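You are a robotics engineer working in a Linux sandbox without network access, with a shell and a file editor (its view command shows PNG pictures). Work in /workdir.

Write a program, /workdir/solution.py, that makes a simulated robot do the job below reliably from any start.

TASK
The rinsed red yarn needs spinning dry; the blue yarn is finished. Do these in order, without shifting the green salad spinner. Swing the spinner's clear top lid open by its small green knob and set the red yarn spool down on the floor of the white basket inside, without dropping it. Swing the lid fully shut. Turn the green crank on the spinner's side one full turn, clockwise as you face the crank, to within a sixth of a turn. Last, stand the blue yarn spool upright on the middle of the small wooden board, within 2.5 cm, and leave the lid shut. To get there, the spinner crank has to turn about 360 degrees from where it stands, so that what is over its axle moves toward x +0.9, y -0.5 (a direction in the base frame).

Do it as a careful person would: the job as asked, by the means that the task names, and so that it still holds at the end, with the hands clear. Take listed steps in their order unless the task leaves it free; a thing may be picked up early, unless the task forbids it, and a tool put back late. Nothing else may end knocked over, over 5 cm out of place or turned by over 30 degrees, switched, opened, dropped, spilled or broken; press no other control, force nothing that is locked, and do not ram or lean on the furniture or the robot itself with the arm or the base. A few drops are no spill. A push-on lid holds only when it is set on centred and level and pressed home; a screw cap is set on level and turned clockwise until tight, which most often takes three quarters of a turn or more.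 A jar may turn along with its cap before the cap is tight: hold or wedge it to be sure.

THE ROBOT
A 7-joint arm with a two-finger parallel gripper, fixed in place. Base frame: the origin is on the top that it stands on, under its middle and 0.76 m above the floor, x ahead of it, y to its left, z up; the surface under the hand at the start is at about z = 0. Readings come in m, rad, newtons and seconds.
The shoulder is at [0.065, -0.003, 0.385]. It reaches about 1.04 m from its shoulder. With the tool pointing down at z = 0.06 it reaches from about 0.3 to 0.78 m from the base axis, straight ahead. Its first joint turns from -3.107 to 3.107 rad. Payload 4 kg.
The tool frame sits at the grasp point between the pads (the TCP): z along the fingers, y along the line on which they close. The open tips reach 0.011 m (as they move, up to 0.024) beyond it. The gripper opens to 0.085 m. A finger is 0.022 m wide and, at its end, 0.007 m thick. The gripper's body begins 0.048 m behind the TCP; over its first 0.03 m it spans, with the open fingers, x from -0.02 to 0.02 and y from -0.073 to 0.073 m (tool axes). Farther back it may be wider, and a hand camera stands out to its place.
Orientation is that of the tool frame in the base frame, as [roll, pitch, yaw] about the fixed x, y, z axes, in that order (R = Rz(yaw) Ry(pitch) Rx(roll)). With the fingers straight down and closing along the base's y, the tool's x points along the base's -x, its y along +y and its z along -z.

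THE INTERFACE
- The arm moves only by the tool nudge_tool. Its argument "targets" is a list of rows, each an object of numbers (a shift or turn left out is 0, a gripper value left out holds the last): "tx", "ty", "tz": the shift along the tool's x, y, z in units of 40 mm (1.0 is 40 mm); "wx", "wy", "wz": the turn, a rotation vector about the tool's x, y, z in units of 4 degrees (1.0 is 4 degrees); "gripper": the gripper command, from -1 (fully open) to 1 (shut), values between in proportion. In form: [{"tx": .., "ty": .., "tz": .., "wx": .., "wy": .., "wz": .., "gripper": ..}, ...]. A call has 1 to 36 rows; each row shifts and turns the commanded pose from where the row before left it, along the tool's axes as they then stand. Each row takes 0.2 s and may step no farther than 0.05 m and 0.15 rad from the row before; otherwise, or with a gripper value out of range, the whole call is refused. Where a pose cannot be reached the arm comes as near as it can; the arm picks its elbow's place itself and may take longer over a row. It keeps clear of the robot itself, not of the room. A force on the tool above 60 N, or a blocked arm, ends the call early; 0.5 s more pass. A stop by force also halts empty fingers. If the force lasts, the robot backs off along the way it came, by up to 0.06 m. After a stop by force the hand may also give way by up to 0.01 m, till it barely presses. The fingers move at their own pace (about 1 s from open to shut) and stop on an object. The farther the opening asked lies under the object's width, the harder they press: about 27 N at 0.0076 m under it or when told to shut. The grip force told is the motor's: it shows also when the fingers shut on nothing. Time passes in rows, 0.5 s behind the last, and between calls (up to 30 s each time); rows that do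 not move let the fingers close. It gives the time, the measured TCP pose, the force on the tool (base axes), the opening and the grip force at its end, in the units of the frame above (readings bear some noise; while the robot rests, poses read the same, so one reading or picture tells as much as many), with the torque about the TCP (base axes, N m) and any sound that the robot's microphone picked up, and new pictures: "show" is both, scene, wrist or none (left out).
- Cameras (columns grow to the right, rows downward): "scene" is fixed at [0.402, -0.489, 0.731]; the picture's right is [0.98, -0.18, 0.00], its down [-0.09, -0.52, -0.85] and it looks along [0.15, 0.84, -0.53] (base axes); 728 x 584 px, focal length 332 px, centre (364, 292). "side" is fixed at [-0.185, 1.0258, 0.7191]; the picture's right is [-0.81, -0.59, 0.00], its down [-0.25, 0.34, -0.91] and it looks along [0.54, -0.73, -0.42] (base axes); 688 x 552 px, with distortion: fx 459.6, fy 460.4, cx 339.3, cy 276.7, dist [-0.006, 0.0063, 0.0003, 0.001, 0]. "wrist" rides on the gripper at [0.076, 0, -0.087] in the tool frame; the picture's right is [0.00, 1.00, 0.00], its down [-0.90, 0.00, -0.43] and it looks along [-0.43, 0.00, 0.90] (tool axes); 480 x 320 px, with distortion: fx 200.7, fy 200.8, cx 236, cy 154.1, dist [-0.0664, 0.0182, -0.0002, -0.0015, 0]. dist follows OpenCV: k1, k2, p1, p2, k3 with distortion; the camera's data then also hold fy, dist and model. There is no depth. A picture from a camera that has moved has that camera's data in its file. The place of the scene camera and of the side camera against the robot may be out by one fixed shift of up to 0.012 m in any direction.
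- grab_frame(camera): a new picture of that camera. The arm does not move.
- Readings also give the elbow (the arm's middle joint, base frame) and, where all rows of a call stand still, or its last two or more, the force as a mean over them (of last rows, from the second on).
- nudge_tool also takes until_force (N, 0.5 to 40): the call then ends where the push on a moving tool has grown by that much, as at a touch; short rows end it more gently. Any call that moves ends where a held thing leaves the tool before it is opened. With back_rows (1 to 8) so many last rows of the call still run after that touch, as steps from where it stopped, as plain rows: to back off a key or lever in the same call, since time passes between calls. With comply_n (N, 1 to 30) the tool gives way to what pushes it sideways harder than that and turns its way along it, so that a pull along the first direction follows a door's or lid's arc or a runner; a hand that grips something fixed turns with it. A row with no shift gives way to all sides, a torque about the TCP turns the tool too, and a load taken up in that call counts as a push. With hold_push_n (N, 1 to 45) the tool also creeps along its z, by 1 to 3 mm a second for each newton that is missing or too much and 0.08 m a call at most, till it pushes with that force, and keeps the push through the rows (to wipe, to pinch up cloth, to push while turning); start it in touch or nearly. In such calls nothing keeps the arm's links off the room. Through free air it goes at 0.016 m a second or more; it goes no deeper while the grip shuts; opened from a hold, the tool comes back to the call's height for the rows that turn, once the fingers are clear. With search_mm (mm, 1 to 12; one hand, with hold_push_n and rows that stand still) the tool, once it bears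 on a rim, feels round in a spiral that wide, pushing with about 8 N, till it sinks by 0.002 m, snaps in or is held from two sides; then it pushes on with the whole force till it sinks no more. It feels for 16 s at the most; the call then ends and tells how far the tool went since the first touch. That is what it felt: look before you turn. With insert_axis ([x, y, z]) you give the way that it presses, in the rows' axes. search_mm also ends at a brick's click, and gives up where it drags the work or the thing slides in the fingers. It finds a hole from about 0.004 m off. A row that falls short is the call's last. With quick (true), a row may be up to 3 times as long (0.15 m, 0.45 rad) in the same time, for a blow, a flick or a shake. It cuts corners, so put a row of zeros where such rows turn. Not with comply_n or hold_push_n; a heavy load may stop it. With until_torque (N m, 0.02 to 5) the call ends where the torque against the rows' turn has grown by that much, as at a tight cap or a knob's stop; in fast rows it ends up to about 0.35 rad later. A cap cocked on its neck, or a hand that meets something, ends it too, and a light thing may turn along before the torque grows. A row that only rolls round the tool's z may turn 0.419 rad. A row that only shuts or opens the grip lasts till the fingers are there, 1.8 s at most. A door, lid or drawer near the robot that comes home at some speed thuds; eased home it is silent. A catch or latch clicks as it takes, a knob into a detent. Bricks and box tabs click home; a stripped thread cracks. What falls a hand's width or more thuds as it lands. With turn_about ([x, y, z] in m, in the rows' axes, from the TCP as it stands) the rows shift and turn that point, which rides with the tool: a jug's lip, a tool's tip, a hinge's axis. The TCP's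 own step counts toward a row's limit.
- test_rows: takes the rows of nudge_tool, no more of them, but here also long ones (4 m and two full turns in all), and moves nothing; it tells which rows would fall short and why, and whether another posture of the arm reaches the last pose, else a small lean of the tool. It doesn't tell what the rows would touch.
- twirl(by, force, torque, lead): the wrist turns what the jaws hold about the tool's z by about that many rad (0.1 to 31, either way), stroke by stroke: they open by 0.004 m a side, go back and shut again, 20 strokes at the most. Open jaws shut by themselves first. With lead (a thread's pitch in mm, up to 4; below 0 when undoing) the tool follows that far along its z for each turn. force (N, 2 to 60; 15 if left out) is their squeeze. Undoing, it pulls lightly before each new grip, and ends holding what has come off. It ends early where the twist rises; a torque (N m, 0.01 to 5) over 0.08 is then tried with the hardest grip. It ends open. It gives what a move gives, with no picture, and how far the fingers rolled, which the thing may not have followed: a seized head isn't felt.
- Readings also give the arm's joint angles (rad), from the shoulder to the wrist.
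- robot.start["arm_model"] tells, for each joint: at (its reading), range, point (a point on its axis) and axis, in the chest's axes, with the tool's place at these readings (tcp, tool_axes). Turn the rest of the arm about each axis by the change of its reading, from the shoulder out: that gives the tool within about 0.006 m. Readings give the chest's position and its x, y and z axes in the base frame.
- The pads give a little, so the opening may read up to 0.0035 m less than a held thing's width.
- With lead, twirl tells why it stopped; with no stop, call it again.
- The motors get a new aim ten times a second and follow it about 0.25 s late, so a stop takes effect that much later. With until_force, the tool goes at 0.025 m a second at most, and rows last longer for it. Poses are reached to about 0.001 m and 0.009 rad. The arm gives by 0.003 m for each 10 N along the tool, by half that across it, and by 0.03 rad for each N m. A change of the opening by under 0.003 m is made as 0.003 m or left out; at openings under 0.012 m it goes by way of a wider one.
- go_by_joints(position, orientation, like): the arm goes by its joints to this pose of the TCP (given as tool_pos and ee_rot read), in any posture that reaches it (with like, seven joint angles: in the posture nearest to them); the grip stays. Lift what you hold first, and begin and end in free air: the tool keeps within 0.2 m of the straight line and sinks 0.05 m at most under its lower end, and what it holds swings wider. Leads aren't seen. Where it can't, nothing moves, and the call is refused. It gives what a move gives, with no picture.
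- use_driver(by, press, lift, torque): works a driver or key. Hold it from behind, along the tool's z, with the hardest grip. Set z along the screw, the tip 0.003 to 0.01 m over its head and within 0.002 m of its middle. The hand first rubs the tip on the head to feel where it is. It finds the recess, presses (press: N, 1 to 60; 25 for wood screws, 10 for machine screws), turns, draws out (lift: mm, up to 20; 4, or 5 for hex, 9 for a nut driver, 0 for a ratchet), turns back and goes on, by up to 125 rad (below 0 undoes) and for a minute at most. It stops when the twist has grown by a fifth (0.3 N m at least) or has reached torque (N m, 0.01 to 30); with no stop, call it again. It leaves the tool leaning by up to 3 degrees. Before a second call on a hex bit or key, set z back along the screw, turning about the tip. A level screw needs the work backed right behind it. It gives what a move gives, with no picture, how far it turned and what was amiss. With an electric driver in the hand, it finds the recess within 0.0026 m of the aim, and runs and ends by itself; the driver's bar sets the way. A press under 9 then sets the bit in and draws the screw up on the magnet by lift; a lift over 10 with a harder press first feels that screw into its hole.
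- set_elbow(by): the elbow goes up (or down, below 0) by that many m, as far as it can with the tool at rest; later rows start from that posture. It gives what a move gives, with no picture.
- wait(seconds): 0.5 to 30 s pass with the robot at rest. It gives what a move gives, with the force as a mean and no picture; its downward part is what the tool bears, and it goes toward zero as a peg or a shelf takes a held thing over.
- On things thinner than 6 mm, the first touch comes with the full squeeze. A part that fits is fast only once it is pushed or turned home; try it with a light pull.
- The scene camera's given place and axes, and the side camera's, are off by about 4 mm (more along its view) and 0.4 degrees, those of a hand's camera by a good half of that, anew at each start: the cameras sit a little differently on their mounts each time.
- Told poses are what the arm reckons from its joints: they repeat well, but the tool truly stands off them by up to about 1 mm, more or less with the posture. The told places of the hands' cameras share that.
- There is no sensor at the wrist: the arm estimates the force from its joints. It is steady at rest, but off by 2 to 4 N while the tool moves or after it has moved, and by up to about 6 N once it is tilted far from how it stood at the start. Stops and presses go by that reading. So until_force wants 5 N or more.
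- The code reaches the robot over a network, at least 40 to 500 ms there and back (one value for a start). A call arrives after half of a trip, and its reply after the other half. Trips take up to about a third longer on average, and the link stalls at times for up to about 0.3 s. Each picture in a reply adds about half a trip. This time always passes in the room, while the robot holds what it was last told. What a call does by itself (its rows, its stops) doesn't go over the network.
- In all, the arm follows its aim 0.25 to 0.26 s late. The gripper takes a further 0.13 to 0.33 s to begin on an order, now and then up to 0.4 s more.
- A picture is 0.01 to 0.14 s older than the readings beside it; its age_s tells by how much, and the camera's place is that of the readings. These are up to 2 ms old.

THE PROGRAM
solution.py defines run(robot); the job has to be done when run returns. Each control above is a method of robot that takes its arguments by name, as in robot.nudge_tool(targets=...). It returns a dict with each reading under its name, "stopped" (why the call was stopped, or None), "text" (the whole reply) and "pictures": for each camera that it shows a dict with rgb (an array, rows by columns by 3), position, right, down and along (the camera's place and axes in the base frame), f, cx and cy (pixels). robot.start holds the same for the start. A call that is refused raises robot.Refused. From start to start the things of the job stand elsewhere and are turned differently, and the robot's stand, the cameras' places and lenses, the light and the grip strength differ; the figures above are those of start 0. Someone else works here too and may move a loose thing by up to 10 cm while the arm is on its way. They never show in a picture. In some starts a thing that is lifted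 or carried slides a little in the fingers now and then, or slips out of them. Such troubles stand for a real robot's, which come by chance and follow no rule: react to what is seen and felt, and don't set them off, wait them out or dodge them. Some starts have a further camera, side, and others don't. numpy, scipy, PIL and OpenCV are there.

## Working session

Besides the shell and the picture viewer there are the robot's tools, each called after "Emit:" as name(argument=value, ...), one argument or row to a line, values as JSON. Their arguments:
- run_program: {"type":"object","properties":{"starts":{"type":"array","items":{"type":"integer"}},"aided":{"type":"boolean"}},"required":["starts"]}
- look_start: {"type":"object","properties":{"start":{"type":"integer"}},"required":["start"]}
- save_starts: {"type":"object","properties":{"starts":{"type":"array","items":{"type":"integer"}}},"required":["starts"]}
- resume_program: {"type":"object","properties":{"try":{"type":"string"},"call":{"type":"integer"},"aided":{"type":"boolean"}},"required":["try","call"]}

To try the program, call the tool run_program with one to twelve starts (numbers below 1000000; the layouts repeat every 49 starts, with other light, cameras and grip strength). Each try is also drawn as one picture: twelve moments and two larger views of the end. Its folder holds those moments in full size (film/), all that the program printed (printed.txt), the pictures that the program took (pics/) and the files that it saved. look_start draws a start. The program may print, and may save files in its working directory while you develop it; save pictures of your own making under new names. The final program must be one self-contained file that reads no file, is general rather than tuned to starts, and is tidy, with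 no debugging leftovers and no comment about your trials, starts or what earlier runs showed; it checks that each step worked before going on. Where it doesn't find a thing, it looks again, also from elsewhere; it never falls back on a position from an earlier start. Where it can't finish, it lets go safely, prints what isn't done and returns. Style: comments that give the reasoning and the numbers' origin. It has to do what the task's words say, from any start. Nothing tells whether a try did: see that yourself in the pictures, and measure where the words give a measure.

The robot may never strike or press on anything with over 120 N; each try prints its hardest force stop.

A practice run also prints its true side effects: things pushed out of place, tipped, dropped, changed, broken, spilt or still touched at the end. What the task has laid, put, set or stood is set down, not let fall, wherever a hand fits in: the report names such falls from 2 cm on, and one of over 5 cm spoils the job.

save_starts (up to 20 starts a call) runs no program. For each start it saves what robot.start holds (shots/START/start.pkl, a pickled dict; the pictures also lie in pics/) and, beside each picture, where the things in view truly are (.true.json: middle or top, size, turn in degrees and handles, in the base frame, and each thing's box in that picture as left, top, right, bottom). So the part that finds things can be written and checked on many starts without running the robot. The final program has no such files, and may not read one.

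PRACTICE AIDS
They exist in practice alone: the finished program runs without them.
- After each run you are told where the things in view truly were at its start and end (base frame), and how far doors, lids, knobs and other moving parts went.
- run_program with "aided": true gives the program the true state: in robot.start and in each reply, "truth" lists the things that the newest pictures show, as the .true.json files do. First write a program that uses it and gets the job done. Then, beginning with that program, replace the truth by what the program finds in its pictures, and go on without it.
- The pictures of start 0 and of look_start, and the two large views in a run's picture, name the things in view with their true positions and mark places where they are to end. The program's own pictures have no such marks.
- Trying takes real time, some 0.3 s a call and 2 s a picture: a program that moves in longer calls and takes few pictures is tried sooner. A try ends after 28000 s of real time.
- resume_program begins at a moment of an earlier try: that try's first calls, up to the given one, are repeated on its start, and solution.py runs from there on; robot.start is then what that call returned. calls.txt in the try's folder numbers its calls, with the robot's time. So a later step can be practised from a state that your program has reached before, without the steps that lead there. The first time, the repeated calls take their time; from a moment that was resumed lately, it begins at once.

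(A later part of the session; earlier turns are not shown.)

```bash
cd /workdir && cat src/p1_head.py src/p2*.py src/p3*.py
```

```text
"""Salad spinner job: open the lid, load the red spool, shut, crank once, shelve the blue spool.

The things are found by fitting their known shapes to outlines in the pictures.  The spinner
slides under a push of 2 to 4 N, which is less than the arm can feel, so every motion is planned
against a model of the arm and of the table, and each step is checked before the next begins.
Lengths are in m, angles in rad, and poses are 4 x 4 matrices (or arrays of them).
"""
import contextlib
import itertools
from collections import namedtuple

import cv2
import numpy as np
from scipy.ndimage import map_coordinates
from scipy.optimize import least_squares
from scipy.sparse.csgraph import dijkstra
from scipy.spatial.transform import Rotation

X, Y, Z = np.eye(3)
DEG = np.pi / 180
RANDOM = np.random.default_rng(0)       # shared, so that a search that is repeated tries new ways

# The spinner in its own frame: origin on the table under its axis, x towards the crank, y towards
# the hinge.  All sizes of things are those of their outlines in the pictures.
WALL_RADIUS, RIM_HEIGHT, LID_TOP = 0.128, 0.243, 0.250
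BASKET_RADIUS, BASKET_FLOOR = 0.098, 0.119
HINGE = np.array([0.0, 0.1355, 0.244])
KNOB_END, KNOB_RADIUS, KNOB_LENGTH = np.array([0.0, -0.0895, 0.274]), 0.013, 0.024
AXLE = np.array([0.0, 0.0, 0.094])
HANDLE_END, HANDLE_RADIUS, HANDLE_LENGTH = np.array([0.217, 0.0, 0.029]), 0.011, 0.062
SPOOL_RADIUS, SPOOL_HALF, YARN_RADIUS, FLANGE = 0.030, 0.045, 0.027, 0.006
BOARD_HALF, BOARD_TOP = (0.090, 0.055), 0.012
FULL_OPENING = 0.085


class Setback(Exception):
    """An attempt at a step has failed; the message says how."""


class NoRoom(Setback):
    """No way has been found for the arm; it has not moved."""


def need(condition, otherwise):
    if not condition:
        raise Setback(otherwise)


# ----------------------------------------------------------------------------------- geometry

def norm(v):
    return np.sqrt(np.einsum("...i,...i", v, v))


def shift(vector):
    pose = np.zeros(np.shape(vector)[:-1] + (4, 4)) + np.eye(4)
    pose[..., :3, 3] = vector
    return pose


def slide(axis, length):
    return shift(np.multiply.outer(length, axis))


def cross_matrix(axis):
    return np.pad(np.cross(np.eye(3), axis), (0, 1))


def turn(axis, angle):
    cross, angle = cross_matrix(axis), np.asarray(angle, float)[..., None, None]
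    return np.eye(4) + np.sin(angle) * cross + (1 - np.cos(angle)) * (cross @ cross)


# Fingers straight down, closing along y, camera towards -x.
DOWN = turn(Y, np.pi)


def twist(six):
    """The pose given by a shift and a rotation vector."""
    pose = shift(six[..., :3])
    pose[..., :3, :3] = Rotation.from_rotvec(six[..., 3:]).as_matrix()
    return pose


def between(first, second):
    """The shift and rotation vector that lead from one pose to another, in the first's axes."""
    step = np.linalg.inv(first) @ second
    return np.concatenate([origin(step), Rotation.from_matrix(step[..., :3, :3]).as_rotvec()], -1)


def near(first, second, length, angle):
    miss = between(first, second)
    return norm(miss[:3]) < length and norm(miss[3:]) < angle


def line(first, second, count):
    return first @ twist(np.linspace(0, 1, count)[:, None] * between(first, second))


def tool_pose(reply):
    return twist(np.r_[reply["tool_pos"], Rotation.from_euler("xyz", reply["ee_rot"]).as_rotvec()])


def camera_pose(picture):
    pose = shift(picture["position"])
    pose[:3, :3] = np.transpose([picture[axis] for axis in ("right", "down", "along")])
    return pose


def origin(pose):
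    return pose[..., :3, 3]


def place(pose, points):
    return points @ np.swapaxes(pose[..., :3, :3], -1, -2) + origin(pose)[..., None, :]


def local(pose, points):
    return (points - origin(pose)[..., None, :]) @ pose[..., :3, :3]


def swing(pivot, angle):
    """Lid and crank both turn about the spinner's -x: the lid opens, the crank goes clockwise."""
    return shift(pivot) @ turn(-X, angle) @ shift(-pivot)


def knob_pose(angle):
    """Knob and handle have their origin at their free end, and z out along their axis."""
    return swing(HINGE, angle) @ shift(KNOB_END)


def handle_pose(angle):
    return swing(AXLE, angle) @ shift(HANDLE_END) @ turn(Y, 90 * DEG)


def ring(radius, z, count=24):
    angle = np.linspace(0, 2 * np.pi, count, endpoint=False)
    return np.stack([radius * np.cos(angle), radius * np.sin(angle), np.full(count, z)], 1)


def cylinder(radius, bottom, top):
    return np.vstack([ring(radius, bottom), ring(radius, top)])


def box(xs, ys, zs):
    return np.array(list(itertools.product(xs, ys, zs)), float)


def outside(*excess):
    """Signed distance from a box or cylinder, given how far a point exceeds each of its bounds."""
    deepest = np.maximum.reduce(excess)
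    return np.where(deepest < 0, deepest, np.sqrt(sum(np.maximum(e, 0) ** 2 for e in excess)))


def past(value, low, high):
    return abs(value - (low + high) / 2) - (high - low) / 2


def from_box(p, *spans):
    return outside(*(past(p[..., i], *span) for i, span in enumerate(spans)))


def from_cylinder(p, radius, bottom, top):
    return outside(norm(p[..., :2]) - radius, past(p[..., 2], bottom, top))


def search(cost, low, high, count=1500, widest=np.inf):
    """The parameters within bounds with the least cost, and that cost.

    It tries count random samples, then ever closer ones round the best so far, starting within
    a tenth of each range or of widest.
    """
    low, high = np.array(low, float), np.array(high, float)
    samples = RANDOM.uniform(low, high, (count, len(low)))
    kept, costs = np.empty((0, len(low))), np.empty(0)
    for spread, keep in ((0.1, 60), (0.06, 40), (0.04, 20), (0.02, 10), (0.01, 5), (0, 1)):
        batches = np.array_split(samples, 1 + len(samples) // 1000)
        costs = np.concatenate([costs] + [cost(*batch.T[..., None]) for batch in batches])
        kept = np.vstack([kept, samples])
        order = costs.argsort()[:keep]
        kept, costs = kept[order], costs[order]
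        samples = RANDOM.normal(RANDOM.choice(kept, min(count // 6, 1500)),
                                spread * np.minimum(high - low, widest)).clip(low, high)
    return kept[0], costs[0]
# ------------------------------------------------------------------- model of the arm and table

def finger_tip(opening):
    """How far the tips reach past the TCP: they swing on links 0.0575 long as they close."""
    return 0.011 + np.sqrt(0.0575 ** 2 - (0.037 - (FULL_OPENING - opening) / 2) ** 2) - 0.044


def hand_spheres(opening):
    """Spheres (x, y, z, radius) in the tool frame that cover the hand, as the pictures show it."""
    face, tip = opening / 2, finger_tip(opening)
    inner, outer = np.array([face + 0.007, tip - 0.044]), np.array([face + 0.026, tip - 0.051])
    root, knuckle = np.array([0.013, -0.078]), np.array([0.060, -0.080])
    links = (inner, outer, (inner + root) / 2, (outer + knuckle) / 2, knuckle)
    finger = np.array([(x, face + 0.0065, tip - back, 0.0065) for back in (0.006, 0.018, 0.031)
                       for x in (-0.005, 0.005)]
                      + [(x, y, z, 0.009) for y, z in links for x in (-0.011, 0.011)])
    body = ([(0, y, -0.068, 0.020) for y in (-0.01, 0.01)]                      # palm
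            + [(0, y, -0.090, 0.021) for y in (-0.025, 0.025)]
            + [(x, 0, -0.115, 0.015) for x in (-0.025, 0.025)]
            + [(0, 0, z, 0.043) for z in (-0.14, -0.175, -0.21)]                # wrist
            + [(-0.046, 0, z, 0.019) for z in (-0.096, -0.118)]                 # box on the back
            + [(0.085, 0, -0.104, 0.025), (0.052, 0, -0.122, 0.012)]            # camera, stalk
            + [(0.070, y, -0.163, 0.023) for y in (-0.028, 0, 0.028)])          # sensor housing
    return np.vstack([finger, finger * [1, -1, 1, 1], body])


class Arm:
    """The arm's kinematics, and how its controller shares a motion among the seven joints."""

    # The limits lie inside the real ones, and keep off the stretched elbow and the straight wrist,
    # where joints race.
    LOW = np.array([-2.6, -1.2, -2.4, 0.17, -2.85, 0.15, -2.92])
    HIGH = np.array([2.6, 2.1, 2.4, 2.48, 2.85, 2.0, 2.92])
    # At each bending joint the two links lie side by side.  Spheres that cover them, as the
    # pictures show: the joint, mm on along the arm, mm aside along the joint's axis, the radius.
    LINKS = np.array([
        (1, -1, 35, 55), (1, 0, -35, 55), (1, 50, -38, 48), (1, 100, -25, 48), (1, 155, -8, 50),
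        (1, 210, 0, 50), (3, -155, -8, 50), (3, -100, -25, 48), (3, -50, -38, 48), (3, -1, -35, 55),
        (3, 0, 35, 55), (3, 55, 38, 44), (3, 105, 25, 42), (3, 155, 8, 42), (3, 205, 0, 42),
        (5, -55, -12, 42), (5, -1, -20, 45), (5, 0, 20, 45), (5, 55, 12, 42)])
    LEVER = np.array([0.7, 0.7, 0.3, 0.5, 0.25, 0.35, 0.12])       # m that the hand goes per rad

    def __init__(self, start):
        model = start["arm_model"]
        self.at, self.tool = np.array(model["at"]), tool_pose(start)
        self.points = np.array(model["point"]) + start["chest position"]
        self.axes = np.array(model["axis"]) / norm(model["axis"])[:, None]
        crosses = [cross_matrix(axis) for axis in self.axes]
        self.twists = shift(self.points) @ crosses @ shift(-self.points)
        self.shoulder = np.array([*self.points[0, :2], self.points[1, 2]])
        self.lengths = norm(np.diff([*self.points[1::2], origin(self.tool)], axis=0))
        joint, (along, aside, self.radii) = self.LINKS[:, 0], self.LINKS[:, 1:].T / 1000
        self.link = joint - (along < 0)
        # The rolling joints' axes lie along the links, and point back to the base.
        self.centres = (self.points[joint] + aside[:, None] * self.axes[joint]
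                        - along[:, None] * self.axes[np.where(along < 0, joint - 1, joint + 1)])

    def moves(self, q):
        """How each link has moved from where it was at the start."""
        angle, twists = (q - self.at)[..., None, None], self.twists
        moves = np.eye(4) + np.sin(angle) * twists + (1 - np.cos(angle)) * (twists @ twists)
        for joint in range(1, 7):
            moves[..., joint, :, :] = moves[..., joint - 1, :, :] @ moves[..., joint, :, :]
        return moves

    def pose(self, q):
        return self.moves(q)[..., 6, :, :] @ self.tool

    def spheres(self, q, opening):
        """Spheres (x, y, z, radius) that cover the links and the hand."""
        moves, hand = self.moves(q), hand_spheres(opening)
        links = place(moves[..., self.link, :, :], self.centres[:, None])[..., 0, :]
        points = np.concatenate([links, place(moves[..., 6, :, :] @ self.tool, hand[:, :3])], -2)
        radii = np.r_[self.radii, hand[:, 3]]
        return np.concatenate([points, radii[:, None] + 0 * points[..., :1]], -1)

    def from_mount(self, points):
        """Distances from the robot's fixed parts, placed from the shoulder as the pictures show."""
        p = points - self.shoulder
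        return {"plate": from_box(p, (-0.15, 0.06), (-0.135, 0.215), (-0.307, -0.285)),
                "mast": from_cylinder(p - [-0.11, 0.165, 0], 0.028, -0.3, 0.8),
                "column": from_cylinder(p, 0.07, -0.4, 0.07)}

    def step(self, q, goal):
        """Like the controller, goes towards the goal by the least motion of the joints."""
        moves = self.moves(q)
        tool = moves[..., 6, :, :] @ self.tool
        axes = (moves[..., :3, :3] @ self.axes[..., None])[..., 0]
        arms = origin(tool)[..., None, :] - place(moves, self.points[:, None])[..., 0, :]
        rates = np.concatenate([np.cross(axes, arms), axes], -1)
        askew = np.cross(tool[..., :3, :3], goal[..., :3, :3], axis=-2).sum(-1) / 2
        miss = np.concatenate([origin(goal) - origin(tool), askew], -1)
        damped = np.swapaxes(rates, -1, -2) @ rates + 1e-5 * np.eye(6)
        return q + np.clip((rates @ np.linalg.solve(damped, miss[..., None]))[..., 0], -0.6, 0.6)

    def follow(self, q, poses):
        """The postures through which rows along these poses (... x steps x 4 x 4) lead."""
        way = []
        for goal in np.moveaxis(poses, -3, 0):
            q = self.step(self.step(q, goal), goal)
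            # Out of reach, the elbow's angle goes on below zero, so that the search can find back.
            way.append(q - np.eye(7)[3] * self.overreach(goal)[..., None])
        return np.stack(way, -2)

    def wrist(self, pose):
        return origin(pose) - self.lengths[2] * pose[..., :3, 2] - self.shoulder

    def overreach(self, pose):
        return (norm(self.wrist(pose)) > self.lengths[:2].sum()) * 4 * norm(self.wrist(pose))

    def posture(self, pose, q3):
        """Joint angles for tool poses, with the elbow swung aside by joint 3.

        The closed form leaves out the links' small sideways offsets; follow makes up for them.
        """
        (upper, fore, _), wrist = self.lengths, self.wrist(pose)
        stretch = (norm(wrist) ** 2 - upper ** 2 - fore ** 2) / (2 * upper * fore)
        q4 = np.arccos(np.clip(stretch, -1, np.cos(self.LOW[3])))
        out, radius = fore * np.sin(q4), norm(wrist[..., :2])
        aside = np.arcsin(np.clip(out * np.sin(q3) / radius, -1, 1))
        q1 = np.arctan2(wrist[..., 1], wrist[..., 0]) + aside
        q2 = (np.arctan2(radius * np.cos(aside), wrist[..., 2])
              - np.arctan2(out * np.cos(q3), upper + fore * np.cos(q4)))
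        rest = turn(Y, -q4) @ turn(Z, q3) @ turn(Y, -q2) @ turn(Z, -q1) @ pose
        q5 = -np.arctan2(rest[..., 1, 2], rest[..., 0, 2])
        q6 = np.arccos(np.clip(rest[..., 2, 2], -1, 1))
        q7 = np.arctan2(rest[..., 2, 1], rest[..., 2, 0])
        q = np.stack([q1, q2, q3 + 0 * q1, q4, q5, q6, q7], -1)
        return self.follow(q, pose[..., None, :, :])[..., 0, :]


BLOCKED = 100.0


def tightness(room):
    """Sums what it costs to have this much room: under 1 each while there is any, else BLOCKED."""
    return np.where(room > 0, np.exp(-abs(room)), BLOCKED * (1 - room)).sum(-1)


class World:
    """What is known to stand on the table, and what it costs the arm to come near it."""

    def __init__(self, arm):
        self.arm = arm
        self.things = {}            # poses of "spinner", "red spool", "blue spool" and "board"
        self.lid = self.crank = 0.0
        self.held = None            # the pose in the hand of a spool that is being carried

    @property
    def spinner(self):
        return self.things["spinner"]

    @property
    def table(self):
        return origin(self.spinner)[2]

    def layout(self):
        """Points that mark where the things are, the lid included."""
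        marks = {name: origin(pose) for name, pose in self.things.items()}
        return {**marks, "lid": origin(self.spinner @ knob_pose(self.lid))}

    def differs(self, layout):
        """Whether anything has moved by more than the pictures' noise could explain."""
        return any(norm(point - layout.get(name, np.inf)) > 0.015
                   for name, point in self.layout().items())
< truncated lines 350-408 >
...isions; the others rank behind.
        good = np.broadcast_to((cost < BLOCKED).all(-1, keepdims=True), cost.shape)
        if good.any():
            lid = np.broadcast_to(self.lid if lid is None else lid, cost.shape)[good]
            crank = np.broadcast_to(self.crank if crank is None else crank, cost.shape)[good]
            if held is not None:
                held = np.broadcast_to(held, cost.shape + (4, 4))[good]
            links, hand = self.gaps(q[good], lid, crank, held, **state)
            # The real elbow may be 0.02 from the model's, so the links keep farther off.
            cost[good] += tightness(hand / berth) + 3 * tightness(links / (berth + 0.007))
        return np.where(good, cost, cost + 5 * BLOCKED)

    def way_cost(self, q, *legs):
        """Cost of ways from the postures q along legs, each given as (poses, state of things)."""
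        total = 0
        for poses, state in legs:
            way = self.arm.follow(q, poses)
            cost, q = self.cost(way, **state), way[:, -1]
            flips = (abs(np.diff(way, axis=1)) > 0.9).any((1, 2))
            total += (cost.max(1) + cost.mean(1)) / 2 + BLOCKED * (flips | (cost.max(1) > BLOCKED))
        return total

    def route(self, start, goal, opening):
        """Postures from one to another, with straight legs between that give things a wide berth.

        They are picked among random ones.  Only the legs that lie on the shortest way so far are
        tested, until that way consists of tested legs alone.
        """
        def cost(q):
            return self.cost(q[:, None], 0.03, held=self.held, opening=opening)

        # The arm may have come to rest in touch with something, and has to be let out of that.
        limit, lever = BLOCKED + cost(start[None]).max(), self.arm.LEVER
        for count in (100, 300, 600):
            along = np.clip(RANDOM.uniform(-0.5, 1.5, (count, 1)), 0, 1)
            nodes = RANDOM.normal(start + along * (goal - start),
                                  RANDOM.uniform(0.02, 0.25, (count, 1)) / lever.clip(0.4))
            nodes = np.vstack([start, goal, nodes[cost(nodes)[:, 0].argsort()[:count // 3]]])
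            lengths, nearness = norm((nodes[:, None] - nodes) * lever), cost(nodes).clip(0, 3)
            weights, tested = (lengths + 0.05) * (1 + nearness + nearness.T), set()
            while True:
                total, before = dijkstra(weights, indices=1, return_predecessors=True)
                if np.isinf(total[0]):
                    break
                path = [0]
                while path[-1] != 1:
                    path.append(before[path[-1]])
                untested = set(zip(path, path[1:])) - tested
                if not untested:
                    return nodes[path]
                for i, j in untested:
                    leg = cost(np.linspace(nodes[i], nodes[j], 3 + int(lengths[i, j] / 0.015)))
                    factor = 1 + 3 * leg.mean() if leg.max() < limit else np.inf
                    weights[i, j] = weights[j, i] = (lengths[i, j] + 0.05) * factor
                    tested.update([(i, j), (j, i)])
        raise NoRoom("there is no free way for the arm")
# ------------------------------------------------------------------------------ ways of the hand

# The lid falls back from under 82 degrees and has its stop at 95.
LID_OPEN, LID_STAYS = 92 * DEG, 84 * DEG
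# How far back the fingers begin and end their way to knob or handle, and to a spool.
PART_BACK, SPOOL_BACK = 0.04, 0.10
ANY_ANGLE, ELBOW_SWING = (-np.pi, np.pi), (-1.5, 1.5)

# What the hand swings things by.  The fingers pass over it with 12 or 7 mm to spare on each side.
Lever = namedtuple("Lever", "name moves pose width passing")
KNOB = Lever("knob", "lid", knob_pose, 2 * KNOB_RADIUS, 0.050)
HANDLE = Lever("handle", "crank", handle_pose, 2 * HANDLE_RADIUS, 0.036)

# A plan begins in the posture q.  way() gives the tool's poses from there on as things stand when
# it is called, so that they follow the latest pictures.  outcome is the angle to which a lever is
# swung, or the pose in the hand of a spool that is picked up.
Plan = namedtuple("Plan", "q way outcome")


class Stand:
    """Where a spool is to stand: a point, the leeway about it, and how high the way in starts."""

    def __init__(self, point, leeway, lift):
        self.point, self.leeway, self.lift = point, leeway, lift

    def pose(self, held, roll, dx, dy):
        middle = self.point + SPOOL_HALF * Z + self.leeway * np.stack([dx, dy, 0 * dx], -1)
        return shift(middle) @ turn(Z, roll) @ np.linalg.inv(held)


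def grasp(roll, tilt, height, depth):
    """The tool on a cylinder along z: rolled about it and tilted about the closing line.

    The point at height on the cylinder's axis lies between the pads, depth past the TCP.
    """
    return slide(Z, height) @ turn(Z, roll) @ DOWN @ turn(Y, tilt) @ slide(Z, -depth)


def back(pose, length):
    return pose @ slide(Z, -np.asarray(length))


def above(pose, height):
    return slide(Z, height) @ pose


def best(cost, what, *bounds):
    """The cheapest free way; where a search finds only a tight one or none, it tries harder."""
    found = []
    for count, enough in ((1500, 4), (7500, 8), (40000, BLOCKED)):
        found.append(search(cost, *zip(*bounds), count))
        choice, total = min(found, key=lambda result: result[1])
        if total < enough:
            return choice
    raise NoRoom(f"the arm has no room to {what}")


class Planner:
    """Chooses grips and viewpoints for an arm that is now in a given posture."""

    def __init__(self, world, now):
        self.world, self.arm, self.now = world, world.arm, now

    def begin(self, poses, q3):
        """Postures for a column of poses, and the cost of going there and of the elbow's swing."""
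        q = self.arm.posture(poses, q3)[:, 0]
        return q, 0.3 * norm((q - self.now) * self.arm.LEVER) + 0.3 * q3[:, 0] ** 2

    def plan(self, way, q3, outcome=None):
        return Plan(self.arm.posture(way()[0], q3), way, outcome)

    def stroke(self, lever, holds, goal):
        """Tool poses and angles that swing a lever to the goal, held at evenly spaced holds."""
        now = getattr(self.world, lever.moves)
        angles = now + (goal - now) * np.linspace(0, 1, holds.shape[-3])
        return self.world.spinner @ lever.pose(angles) @ holds, angles

    def stroke_cost(self, lever, holds, goal, q3):
        """Cost of reaching a lever, swinging it, and withdrawing from it."""
        (poses, angles), steps = self.stroke(lever, holds, goal), np.linspace(0, PART_BACK, 3)
        q, cost = self.begin(back(poses[:, :1], PART_BACK), q3)
        passing = {"opening": lever.passing, "skip": lever.name}
        return cost + self.world.way_cost(
            q, (back(poses[:, :1], steps[::-1]), passing),
            (poses, {"opening": lever.width, "skip": lever.name, lever.moves: angles}),
            (back(poses[:, -1:], steps), {**passing, lever.moves: angles[:, -1:]}))

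    def stroke_plan(self, lever, holds, goal, q3):
        def way():
            poses, _ = self.stroke(lever, holds, goal)
            return [back(poses[0], PART_BACK), *poses]

        return self.plan(way, q3, goal)

    def lid(self, opening_it):
        """Plans to swing the lid open or shut by its knob.

        The arm cannot always follow the lid through a quarter turn, so the knob may pivot between
        the pads; that loads the spinner and is kept small.
        """
        def holds(roll, first, last, height, count):
            # With the knob 0.013 past the TCP, the pads' corners stay off the lid at any tilt.
            return grasp(roll, first + (last - first) * np.linspace(0, 1, count), height, 0.013)

        def cost(q3, goal, roll, first, last, height):
            liking = (abs(last - first) + 0.2 * (first ** 2 + last ** 2)
                      + ((height + 0.006) / 0.003) ** 2 + ((goals[1] - goal) / 0.05) ** 2)
            way = holds(roll, first, last, height, 8)
            return liking[:, 0] + self.stroke_cost(KNOB, way, goal, q3)

        goals = (LID_STAYS + 2 * DEG, LID_OPEN) if opening_it else (0, 0)
        q3, goal, *hold = best(cost, "swing the lid", ELBOW_SWING, goals, ANY_ANGLE, (-1.8, 1.8),
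                               (-1.8, 1.8), (-0.006, 0))
        return self.stroke_plan(KNOB, holds(*hold, 30), goal, q3)

    def steadying(self, home, end):
        """The small motion of the spinner (as from between) that the next stroke should allow.

        It takes back what the spinner has crept from its home.  Only where the robot's own plate
        is in the way of the handle does the spinner yield, as little as will do, until it is past.
        """
        handle = np.vstack([ring(HANDLE_RADIUS, z, 8) for z in np.linspace(-HANDLE_LENGTH, 0, 6)])
        path = place(handle_pose(np.linspace(self.world.crank, end, 40)), handle).reshape(-1, 3)

        def moved(x, y, yaw):
            return home @ slide(X, x) @ slide(Y, y) @ turn(Z, yaw)

        def lack(pose):
            return np.maximum(0, 0.004 - self.arm.from_mount(place(pose, path))["plate"].min(-1))

        def cost(x, y, yaw):
            return norm(np.hstack([x, y, 0.06 * yaw])) + 10 * lack(moved(x, y, yaw)[:, 0])

        bounds = np.array([0.025, 0.025, 0.2])
        aim = moved(*search(cost, -bounds, bounds, 600)[0]) if lack(home) else home
        motion = between(self.world.spinner, aim)
        # Under 0.003 at the handle is the pictures' noise; over 0.012 is too much for one stroke.
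        travel = norm(origin(twist(motion) @ shift(HANDLE_END)) - HANDLE_END)
        return motion * (travel > 0.003) * 0.012 / max(travel, 0.012)

    def crank(self, home, end):
        """Plans one stroke of the crank towards the end angle.

        The handle does not spin on its pin, so the hand turns with it and then takes a new grip.
        """
        def holds(goal, roll, tilt, height, count):
            along = np.linspace(0, 1, count)
            handle = handle_pose(now + (goal - now) * along)
            return (np.linalg.inv(handle) @ twist(along[:, None] * motion) @ handle
                    @ grasp(roll, tilt, height, 0.015))

        def cost(q3, goal, roll, tilt, height):
            liking = 3 * (farthest - goal) + 0.4 * ((height + 0.02) / 0.015) ** 2
            way = holds(goal, roll, tilt, height, 5)
            return liking[:, 0] + self.stroke_cost(HANDLE, way, goal, q3)

        # Strokes of up to 60 degrees let the pictures catch an error before it drags the spinner.
        now, motion = self.world.crank, self.steadying(home, end)
        nearest, farthest = np.minimum(end, now + np.array([4, 60]) * DEG)
        q3, goal, *hold = best(cost, "turn the crank", ELBOW_SWING, (nearest, farthest), ANY_ANGLE,
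                               (-2.4, 2.4), (-0.03, 0))
        return self.stroke_plan(HANDLE, holds(goal, *hold, 16), goal, q3)

    def put_cost(self, name, stand, held, q3, *put):
        pose = stand.pose(held, *put)
        q, cost = self.begin(above(pose, stand.lift), q3)
        holding = {"opening": 2 * SPOOL_RADIUS, "held": held, "skip": name}
        return cost + 0.4 * (put[1] ** 2 + put[2] ** 2)[:, 0] + self.world.way_cost(
            q, (above(pose, np.linspace(stand.lift, 0.015, 5)), holding),
            (back(pose, np.linspace(0, SPOOL_BACK, 4)), {"skip": name}))

    def pick(self, name, stand):
        """Plans to take a spool, in a hold in which it can also be set upright on its stand."""
        def hold(flip, roll, tilt, height):
            # Either end of a spool that lies on its side may become its top.
            spool = self.world.things[name] @ turn(X, np.pi * (flip > 0)) @ turn(Z, roll)
            tool = grasp(0, tilt, height, 0.003)
            return spool @ tool, np.linalg.inv(tool)

        def cost(q3, flip, roll, tilt, height, *put):
            pose, held = hold(flip, roll, tilt, height)
            q, total = self.begin(back(pose, SPOOL_BACK), q3)
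            total += self.world.way_cost(
                q, (back(pose, np.linspace(SPOOL_BACK, 0, 4)), {"skip": name}),
                (above(pose, np.array([0.04, 0.08])), {"skip": name}))
            liking = 1.2 * tilt ** 2 + ((height - 0.025) / 0.012) ** 2
            return total + liking[:, 0] + self.put_cost(name, stand, held, *put)

        lying = abs(self.world.things[name][2, 2]) < 0.5
        q3, *choice = best(cost, f"carry the {name}", ELBOW_SWING, (-1, lying), ANY_ANGLE,
                           (-1.3, 1.3), (0.012, 0.032), ELBOW_SWING, ANY_ANGLE, (-1, 1), (-1, 1))
        return self.plan(lambda: back(hold(*choice[:4])[0], [SPOOL_BACK, 0]), q3,
                         hold(*choice[:4])[1])

    def put(self, name, stand):
        """Plans to set the carried spool down; stand() tells where the stand is at the time."""
        world, lift = self.world, stand().lift
        q3, *choice = best(lambda *put: self.put_cost(name, stand(), world.held, *put),
                           f"set the {name} down", ELBOW_SWING, ANY_ANGLE, (-1, 1), (-1, 1))
        return self.plan(lambda: above(stand().pose(world.held, *choice), [lift, 0]), q3)

    def look(self, mount, target, distance, best_slant, earlier):
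        """A pose from which the wrist camera sees the target, unlike the earlier poses."""
        # The fingers fill the lower part of the picture, and a held spool its middle too.
        held = self.world.held
        above_centre = (12 if held is None else 25) * DEG

        def tool(azimuth, slant, roll, reach):
            camera = (shift(target) @ turn(Z, azimuth) @ turn(Y, slant) @ turn(Z, roll) @ DOWN
                      @ slide(Z, -reach) @ turn(X, -above_centre))
            return camera @ np.linalg.inv(mount)

        def cost(q3, azimuth, slant, roll, reach):
            pose = tool(azimuth, slant, roll, reach)
            q, total = self.begin(pose, q3)
            camera = (pose @ mount)[:, 0]
            sight = target + np.linspace(0.1, 1, 12)[:, None] * (origin(camera) - target)[:, None]
            bowl = self.world.distances(sight, self.world.lid, self.world.crank)["bowl"].min(1)
            liking = ((reach - distance) / 0.08) ** 2 + ((slant - best_slant) / 0.3) ** 2
            for other in earlier:
                # Another place gives depth, and another lean shows how the camera sits.
                apart = norm(origin(camera) - origin(other @ mount)) / distance
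                lean = norm(pose[:, 0, 2, :3] - other[2, :3])
                total += 4 * np.exp(-apart ** 2 / 0.8) + 2 * np.exp(-lean ** 2 / 0.5)
            return (total + (liking + self.world.cost(q[:, None], 0.03, held=held))[:, 0]
                    + 3 * np.exp(-np.maximum(bowl, -0.02) / 0.02))

        q3, *choice = best(cost, "look", ELBOW_SWING, ANY_ANGLE, (0, 1.2), ANY_ANGLE,
                           (distance - 0.05, distance + 0.25))
        return tool(*choice), self.arm.posture(tool(*choice), q3)
```

```bash
cd /workdir && cat src/p4*.py src/p7*.py
```

```text
# ---------------------------------------------------------------------------- moving the robot

class Hand:
    """The robot's controls in terms of tool poses."""

    ROW_UNITS = np.array([0.04] * 3 + [4 * DEG] * 3)
    ROW_KEYS = ("tx", "ty", "tz", "wx", "wy", "wz")

    def __init__(self, robot):
        self.robot = robot
        self.take(robot.start)

    def take(self, reply):
        self.reply, self.opening = reply, reply["opening"]
        self.pose, self.q = tool_pose(reply), np.array(reply["joint angles"])

    def arrived(self, goal):
        return not self.reply["stopped"] and near(self.pose, goal, 0.012, 0.08)

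    def follow(self, poses, step, start=None, **options):
        """Goes through the poses in rows of at most step m; tells whether it got to their end.

        Rows count from the robot's last aim.  In free air that is the measured pose; where a grip
        may have bent the arm, it has to be given as start.
        """
        way = [self.pose if start is None else start]
        for pose in poses:
            six = between(way[-1], pose)
            count = max(norm(six[:3]) / step, norm(six[3:]) / min(7 * step, 0.14))
            way.extend(line(way[-1], pose, 2 + int(count))[1:])
        rows = between(np.array(way[:-1]), np.array(way[1:])) / self.ROW_UNITS
        rows = [dict(zip(self.ROW_KEYS, row)) for row in rows.tolist()]
        for first in range(0, len(rows), 36):
            self.take(self.robot.nudge_tool(targets=rows[first:first + 36], **options))
            if not self.arrived(way[min(first + 36, len(rows))]):
                return False
        return True

    def grip(self, opening):
        if abs(opening - self.opening) > 0.002:
            command = float(np.clip(1 - 2 * opening / FULL_OPENING, -1, 1))
            self.take(self.robot.nudge_tool(targets=[{"gripper": command}]))

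    def holds(self, width, slack=0.0035):
        """The pads give by up to 0.0035; on nothing the fingers go on to the opening asked."""
        return width - slack < self.opening < width + 0.003

    def go(self, arm, postures, goal):
        """Goes straight in joint space through the postures, to end at the goal pose.

        Unlike rows, this decides where the elbow goes.  In pieces of 0.6 rad the tool strays
        too little from a straight line for the robot to take another way.
        """
        way = np.vstack([np.linspace(a, b, 2 + int(abs(b - a)[:6].max() / 0.6))[1:]
                         for a, b in zip(postures, postures[1:])])
        for q, pose in zip(way, [*arm.pose(way[:-1]), goal]):
            angles = Rotation.from_matrix(pose[:3, :3]).as_euler("xyz")
            try:
                self.take(self.robot.go_by_joints(position=origin(pose).tolist(),
                                                  orientation=angles.tolist(), like=q.tolist()))
            except self.robot.Refused:
                # Rows along the same way get through where the robot's own planning gives up.
                self.follow([*arm.pose(np.linspace(self.q, q, 10)[1:-1]), pose], 0.02)
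            if not self.arrived(pose):
                return False
        return True

    def pictures(self, *cameras):
        return {name: self.robot.grab_frame(camera=name)["pictures"][name] for name in cameras}
# -------------------------------------------------------------------------------------- the job

# The task allows 60 degrees; from close by the pictures give the crank's angle to within 2.
CRANK_LEEWAY = 57
# The force reading wanders by up to 4 N; three times as much is surely a touch.
TOUCH = 12


class Job:
    """The steps.  Each starts from what the pictures show, so that it can be tried again."""

    def __init__(self, robot):
        self.hand, self.world = Hand(robot), World(Arm(robot.start))
        self.eyes = Eyes(self.world, self.hand)
        self.loose = ["board", "red spool", "blue spool"]       # what to keep an eye on
        self.carried = self.taken_from = None                   # a spool's name, and its old place
        self.fallen = set()                                     # spools that have slipped out
        self.home = self.crank_end = None

    @property
    def plan(self):
        return Planner(self.world, self.hand.q)

    def travel(self, pose, q):
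        route = self.world.route(self.hand.q, q, self.hand.opening)
        self.moved(self.hand.go(self.world.arm, route, pose))

    def moved(self, arrived):
        """Checks a motion: that a carried spool is still there, and that the arm got through."""
        if self.carried and not self.hand.holds(2 * SPOOL_RADIUS, 0.008):
            self.fallen.add(self.carried)
            raise Setback(f"the {self.release()} has slipped out of the fingers")
        need(arrived, f"the arm stopped short ({self.hand.reply['stopped'] or 'out of reach'})")

    def release(self):
        name = self.carried
        self.world.things[name] = self.hand.pose @ self.world.held
        self.carried = self.world.held = None
        self.hand.grip(FULL_OPENING)
        return name

    def approach(self, make_plan, landmark):
        """Goes to where a plan begins and looks from there; if things have moved, plans anew."""
        for _ in range(4):
            plan = make_plan()
            self.travel(plan.way()[0], plan.q)
            layout = self.world.layout()
            if not self.see(landmark):
                self.inspect(landmark)
                if not self.world.differs(layout):
                    self.travel(plan.way()[0], plan.q)
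            way = plan.way()
            if near(self.hand.pose, way[0], 0.015, 0.12) and not self.world.differs(layout):
                return way, plan.outcome
        raise Setback("things do not stay in their places")

    # Looking.

    def see(self, wanted):
        """Updates all things from new pictures; tells whether the one wanted is confirmed."""
        views, world = self.eyes.look(), self.world
        if self.carried:
            guess = self.hand.pose @ world.held, world.lid, world.crank
            sighting = self.eyes.fit(self.carried, views, guess, Eyes.IN_HAND)
            if confirmed(sighting):
                world.held = np.linalg.inv(self.hand.pose) @ sighting.pose
            world.things[self.carried] = self.hand.pose @ world.held    # it hides what is behind
        # The fixed cameras are calibrated by the spinner; other things they place only to 0.02.
        seen = [name for name in ["spinner", *self.loose] if name != self.carried
                and self.eyes.find(name, views, 0 if name == "spinner" else 0.02)]
        world.things.pop(self.carried, None)
        return wanted in seen

    def viewpoints(self, name, distance, count):
        """Takes the wrist camera to so many different views of a thing, pausing at each."""
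        # The spinner's height shows only from well aside; yarn glares when seen from above, but
        # the basket's rim hides a spool's middle from 50 degrees on.
        lift, slant = (LID_TOP, 50 * DEG) if name == "spinner" else (0, 40 * DEG)
        target, earlier = origin(self.world.things[name]) + lift * Z, []
        for _ in range(count):
            pose, q = self.plan.look(self.eyes.mount, target, distance, slant, earlier)
            self.travel(pose, q)
            earlier.append(pose)
            yield

    def lookouts(self):
        """Takes the wrist camera high over the middle and both sides of the table."""
        if "spinner" not in self.world.things:
            rise = max(0, 0.62 - origin(self.hand.pose)[2])
            self.moved(self.hand.follow([above(self.hand.pose, rise)], 0.02))
        for azimuth in (0, 0.8, -0.8):
            q = np.array([azimuth, 0, 0, 0.9, 0, 1.7, 0])
            self.travel(self.world.arm.pose(q), q)
            yield

    def inspect(self, name):
        """Finds a thing from close by: where it was last, else from all over the table."""
        def close_by():
            return name in self.world.things and any(
                self.see(name) for _ in self.viewpoints(name, 0.3, 2))

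        around = self.viewpoints("spinner", 0.5, 2)
        need(close_by() or any(self.see(name) and close_by()
                               for _ in itertools.chain(self.lookouts(), around)),
             f"the {name} is nowhere to be seen")

    def check(self, name):
        """Makes sure of where a thing is: from here if it shows, else from close by."""
        if not self.see(name):
            self.inspect(name)

    def survey(self):
        """Finds the things, and calibrates the cameras by the spinner, seen from four sides."""
        eyes, views = self.eyes, self.eyes.look()
        self.world.things.pop("spinner", None)
        if not eyes.calibrate(views):
            need(any(eyes.calibrate(views := views + eyes.look("wrist")) for _ in self.lookouts()),
                 "the spinner is nowhere to be seen")
        for name in self.loose:
            eyes.find(name, views)
        for _ in self.viewpoints("spinner", 0.3, 4):
            views += eyes.look()
            need(eyes.calibrate(views), "the views of the spinner do not agree")
        self.home, self.crank_end = self.world.spinner, self.world.crank + 360 * DEG
        for name in self.loose:
            if not eyes.find(name, views):
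                self.inspect(name)

    # Lid and crank.

    def swing(self, lever, make_plan):
        """One stroke: grips the lever, swings it and withdraws."""
        hand = self.hand
        hand.grip(lever.passing)
        way, goal = self.approach(make_plan, "spinner")
        try:
            self.moved(hand.follow(way[:2], 0.01, until_force=TOUCH))
            hand.grip(lever.width - 0.008)
            need(hand.holds(lever.width), f"the fingers have missed the {lever.name}")
            # The last steps are ever shorter, to ease the lid home.
            ease = line(way[-2], way[-1], 17)[[8, 12, 14, 15, 16]]
            self.moved(hand.follow([*way[2:-1], *ease], 0.015, way[1]))
            setattr(self.world, lever.moves, goal)
        finally:
            hand.grip(lever.passing)
            hand.follow([back(hand.pose, PART_BACK)], 0.015)

    def swing_lid(self, opening_it):
        def there():
            return self.world.lid > LID_STAYS if opening_it else self.world.lid < 3 * DEG

        if not there():
            self.swing(KNOB, lambda: self.plan.lid(opening_it))
        self.check("spinner")
        need(there(), f"the lid stands at {self.world.lid / DEG:.0f} degrees")

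    def turn_crank(self):
        def next_stroke():
            # The hand never moves the spinner this far, so someone else has given it a new place.
            if not near(self.home, self.world.spinner, 0.03, 0.25):
                self.home = self.world.spinner
            return self.plan.crank(self.home, self.crank_end)

        def left():
            return (self.crank_end - self.world.crank) / DEG

        for _ in range(30):
            if left() < 10:
                break
            try:
                self.swing(HANDLE, next_stroke)
            except NoRoom:
                if left() > CRANK_LEEWAY:
                    raise
                break
        self.check("spinner")
        need(abs(left()) < CRANK_LEEWAY, f"the crank has {left():.0f} degrees to go")

    # Spools.

    def pick(self, name, stand):
        hand, world = self.hand, self.world
        hand.grip(FULL_OPENING)
        way, held = self.approach(lambda: self.plan.pick(name, stand()), name)
        if hand.follow(way, 0.01, until_force=TOUCH):
            hand.grip(0)
        if not hand.holds(2 * SPOOL_RADIUS, 0.008):
            hand.grip(FULL_OPENING)
            hand.follow([back(hand.pose, SPOOL_BACK)], 0.015)
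            raise Setback(f"the fingers have missed the {name}")
        upright = world.settled(name, shift(origin(world.things.pop(name))))
        self.carried, self.taken_from, world.held = name, origin(upright) - SPOOL_HALF * Z, held
        self.fallen.discard(name)
        self.moved(hand.follow([above(way[-1], 0.08)], 0.012))

    def put(self, stand, landmark):
        """Sets the carried spool down, after a look at the stand and at how the spool hangs."""
        hand = self.hand
        (top, pose), _ = self.approach(lambda: self.plan.put(self.carried, stand), landmark)
        if not hand.follow([top, above(pose, 0.025)], 0.01, until_force=TOUCH):
            self.moved(hand.follow([top], 0.01))
            raise Setback("something is in the way of the spool")
        # The lightest stop may come from the reading's noise, so an early one is tested once more.
        for force in (7, 10):
            hand.follow([above(pose, -0.012)], 0.002, until_force=force)
            self.moved(True)
            if origin(hand.pose)[2] < origin(pose)[2] + 0.004:
                break
        self.release()
        self.moved(hand.follow([back(hand.pose, SPOOL_BACK)], 0.015))

    def put_back(self):
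        if self.carried:
            self.put(lambda: Stand(self.taken_from, 0.02, 0.08), "spinner")

    def off_stand(self, name, stand):
        """How far a spool's middle is from where it belongs, sideways and in height."""
        miss = origin(self.world.things[name]) - stand.point - SPOOL_HALF * Z
        return norm(miss[:2]), abs(miss[2])

    def fetch(self, name, stand, in_place):
        """Picks a spool up, unless it has been set in its place."""
        if not self.carried:
            self.inspect(name)
            if not in_place():
                self.pick(name, stand)
            elif name in self.fallen:
                # It has fallen into place; where the hand can't get at it there, the job goes on.
                with contextlib.suppress(NoRoom):
                    self.pick(name, stand)

    def load_red(self):
        def basket():
            need(self.world.lid > LID_STAYS, "the lid has not stayed open")
            return Stand(origin(self.world.spinner) + BASKET_FLOOR * Z, 0.025, 0.15)

        def inside():
            aside, height = self.off_stand("red spool", basket())
            return aside < BASKET_RADIUS and height < 0.03

        if self.world.lid < LID_STAYS:
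            self.put_back()
            self.swing_lid(True)
        self.fetch("red spool", basket, inside)
        if self.carried:
            self.put(basket, "spinner")
            self.check("red spool")
        need(inside(), "the red spool is not in the basket")
        self.loose.remove("red spool")

    def stand_blue(self):
        def board():
            return Stand(origin(self.world.things["board"]) + BOARD_TOP * Z, 0, 0.08)

        def standing():
            # The task allows 0.025, which leaves 0.01 for the pictures' error.
            aside, height = self.off_stand("blue spool", board())
            return aside < 0.015 and height < 0.007

        # Once the spool hangs over the board, it hides most of it from the wrist camera.
        self.inspect("board")
        self.fetch("blue spool", board, standing)
        if self.carried:
            self.put(board, "board")
            self.inspect("blue spool")
        need(standing(), "the blue spool does not stand on the middle of the board")

    def let_go(self):
        """Stands a carried spool back where it was taken; failing that, lowers it where it is."""
        try:
            self.put_back()
        except Setback:
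            if self.carried:
                self.hand.follow([above(self.hand.pose, -0.6)], 0.005, until_force=TOUCH)
                self.release()
                self.hand.follow([back(self.hand.pose, SPOOL_BACK)], 0.015)


def run(robot):
    job = Job(robot)
    steps = [("find the things", job.survey),
             ("open the lid", lambda: job.swing_lid(True)),
             ("set the red spool into the basket", job.load_red),
             ("shut the lid", lambda: job.swing_lid(False)),
             ("turn the crank", job.turn_crank),
             ("stand the blue spool on the board", job.stand_blue)]
    for number, (what, step) in enumerate(steps):
        for _ in range(5):
            try:
                step()
                break
            except (Setback, robot.Refused) as why:
                print(f"Trying to {what}: {why}.")
        else:
            job.let_go()
            print("Not done: " + "; ".join(what for what, _ in steps[number:]) + ".")
            return
    for name in job.fallen:
        print(f"Not done: the {name} fell into its place and could not be set down by hand.")
    if not job.fallen:
        print("All done.")
```

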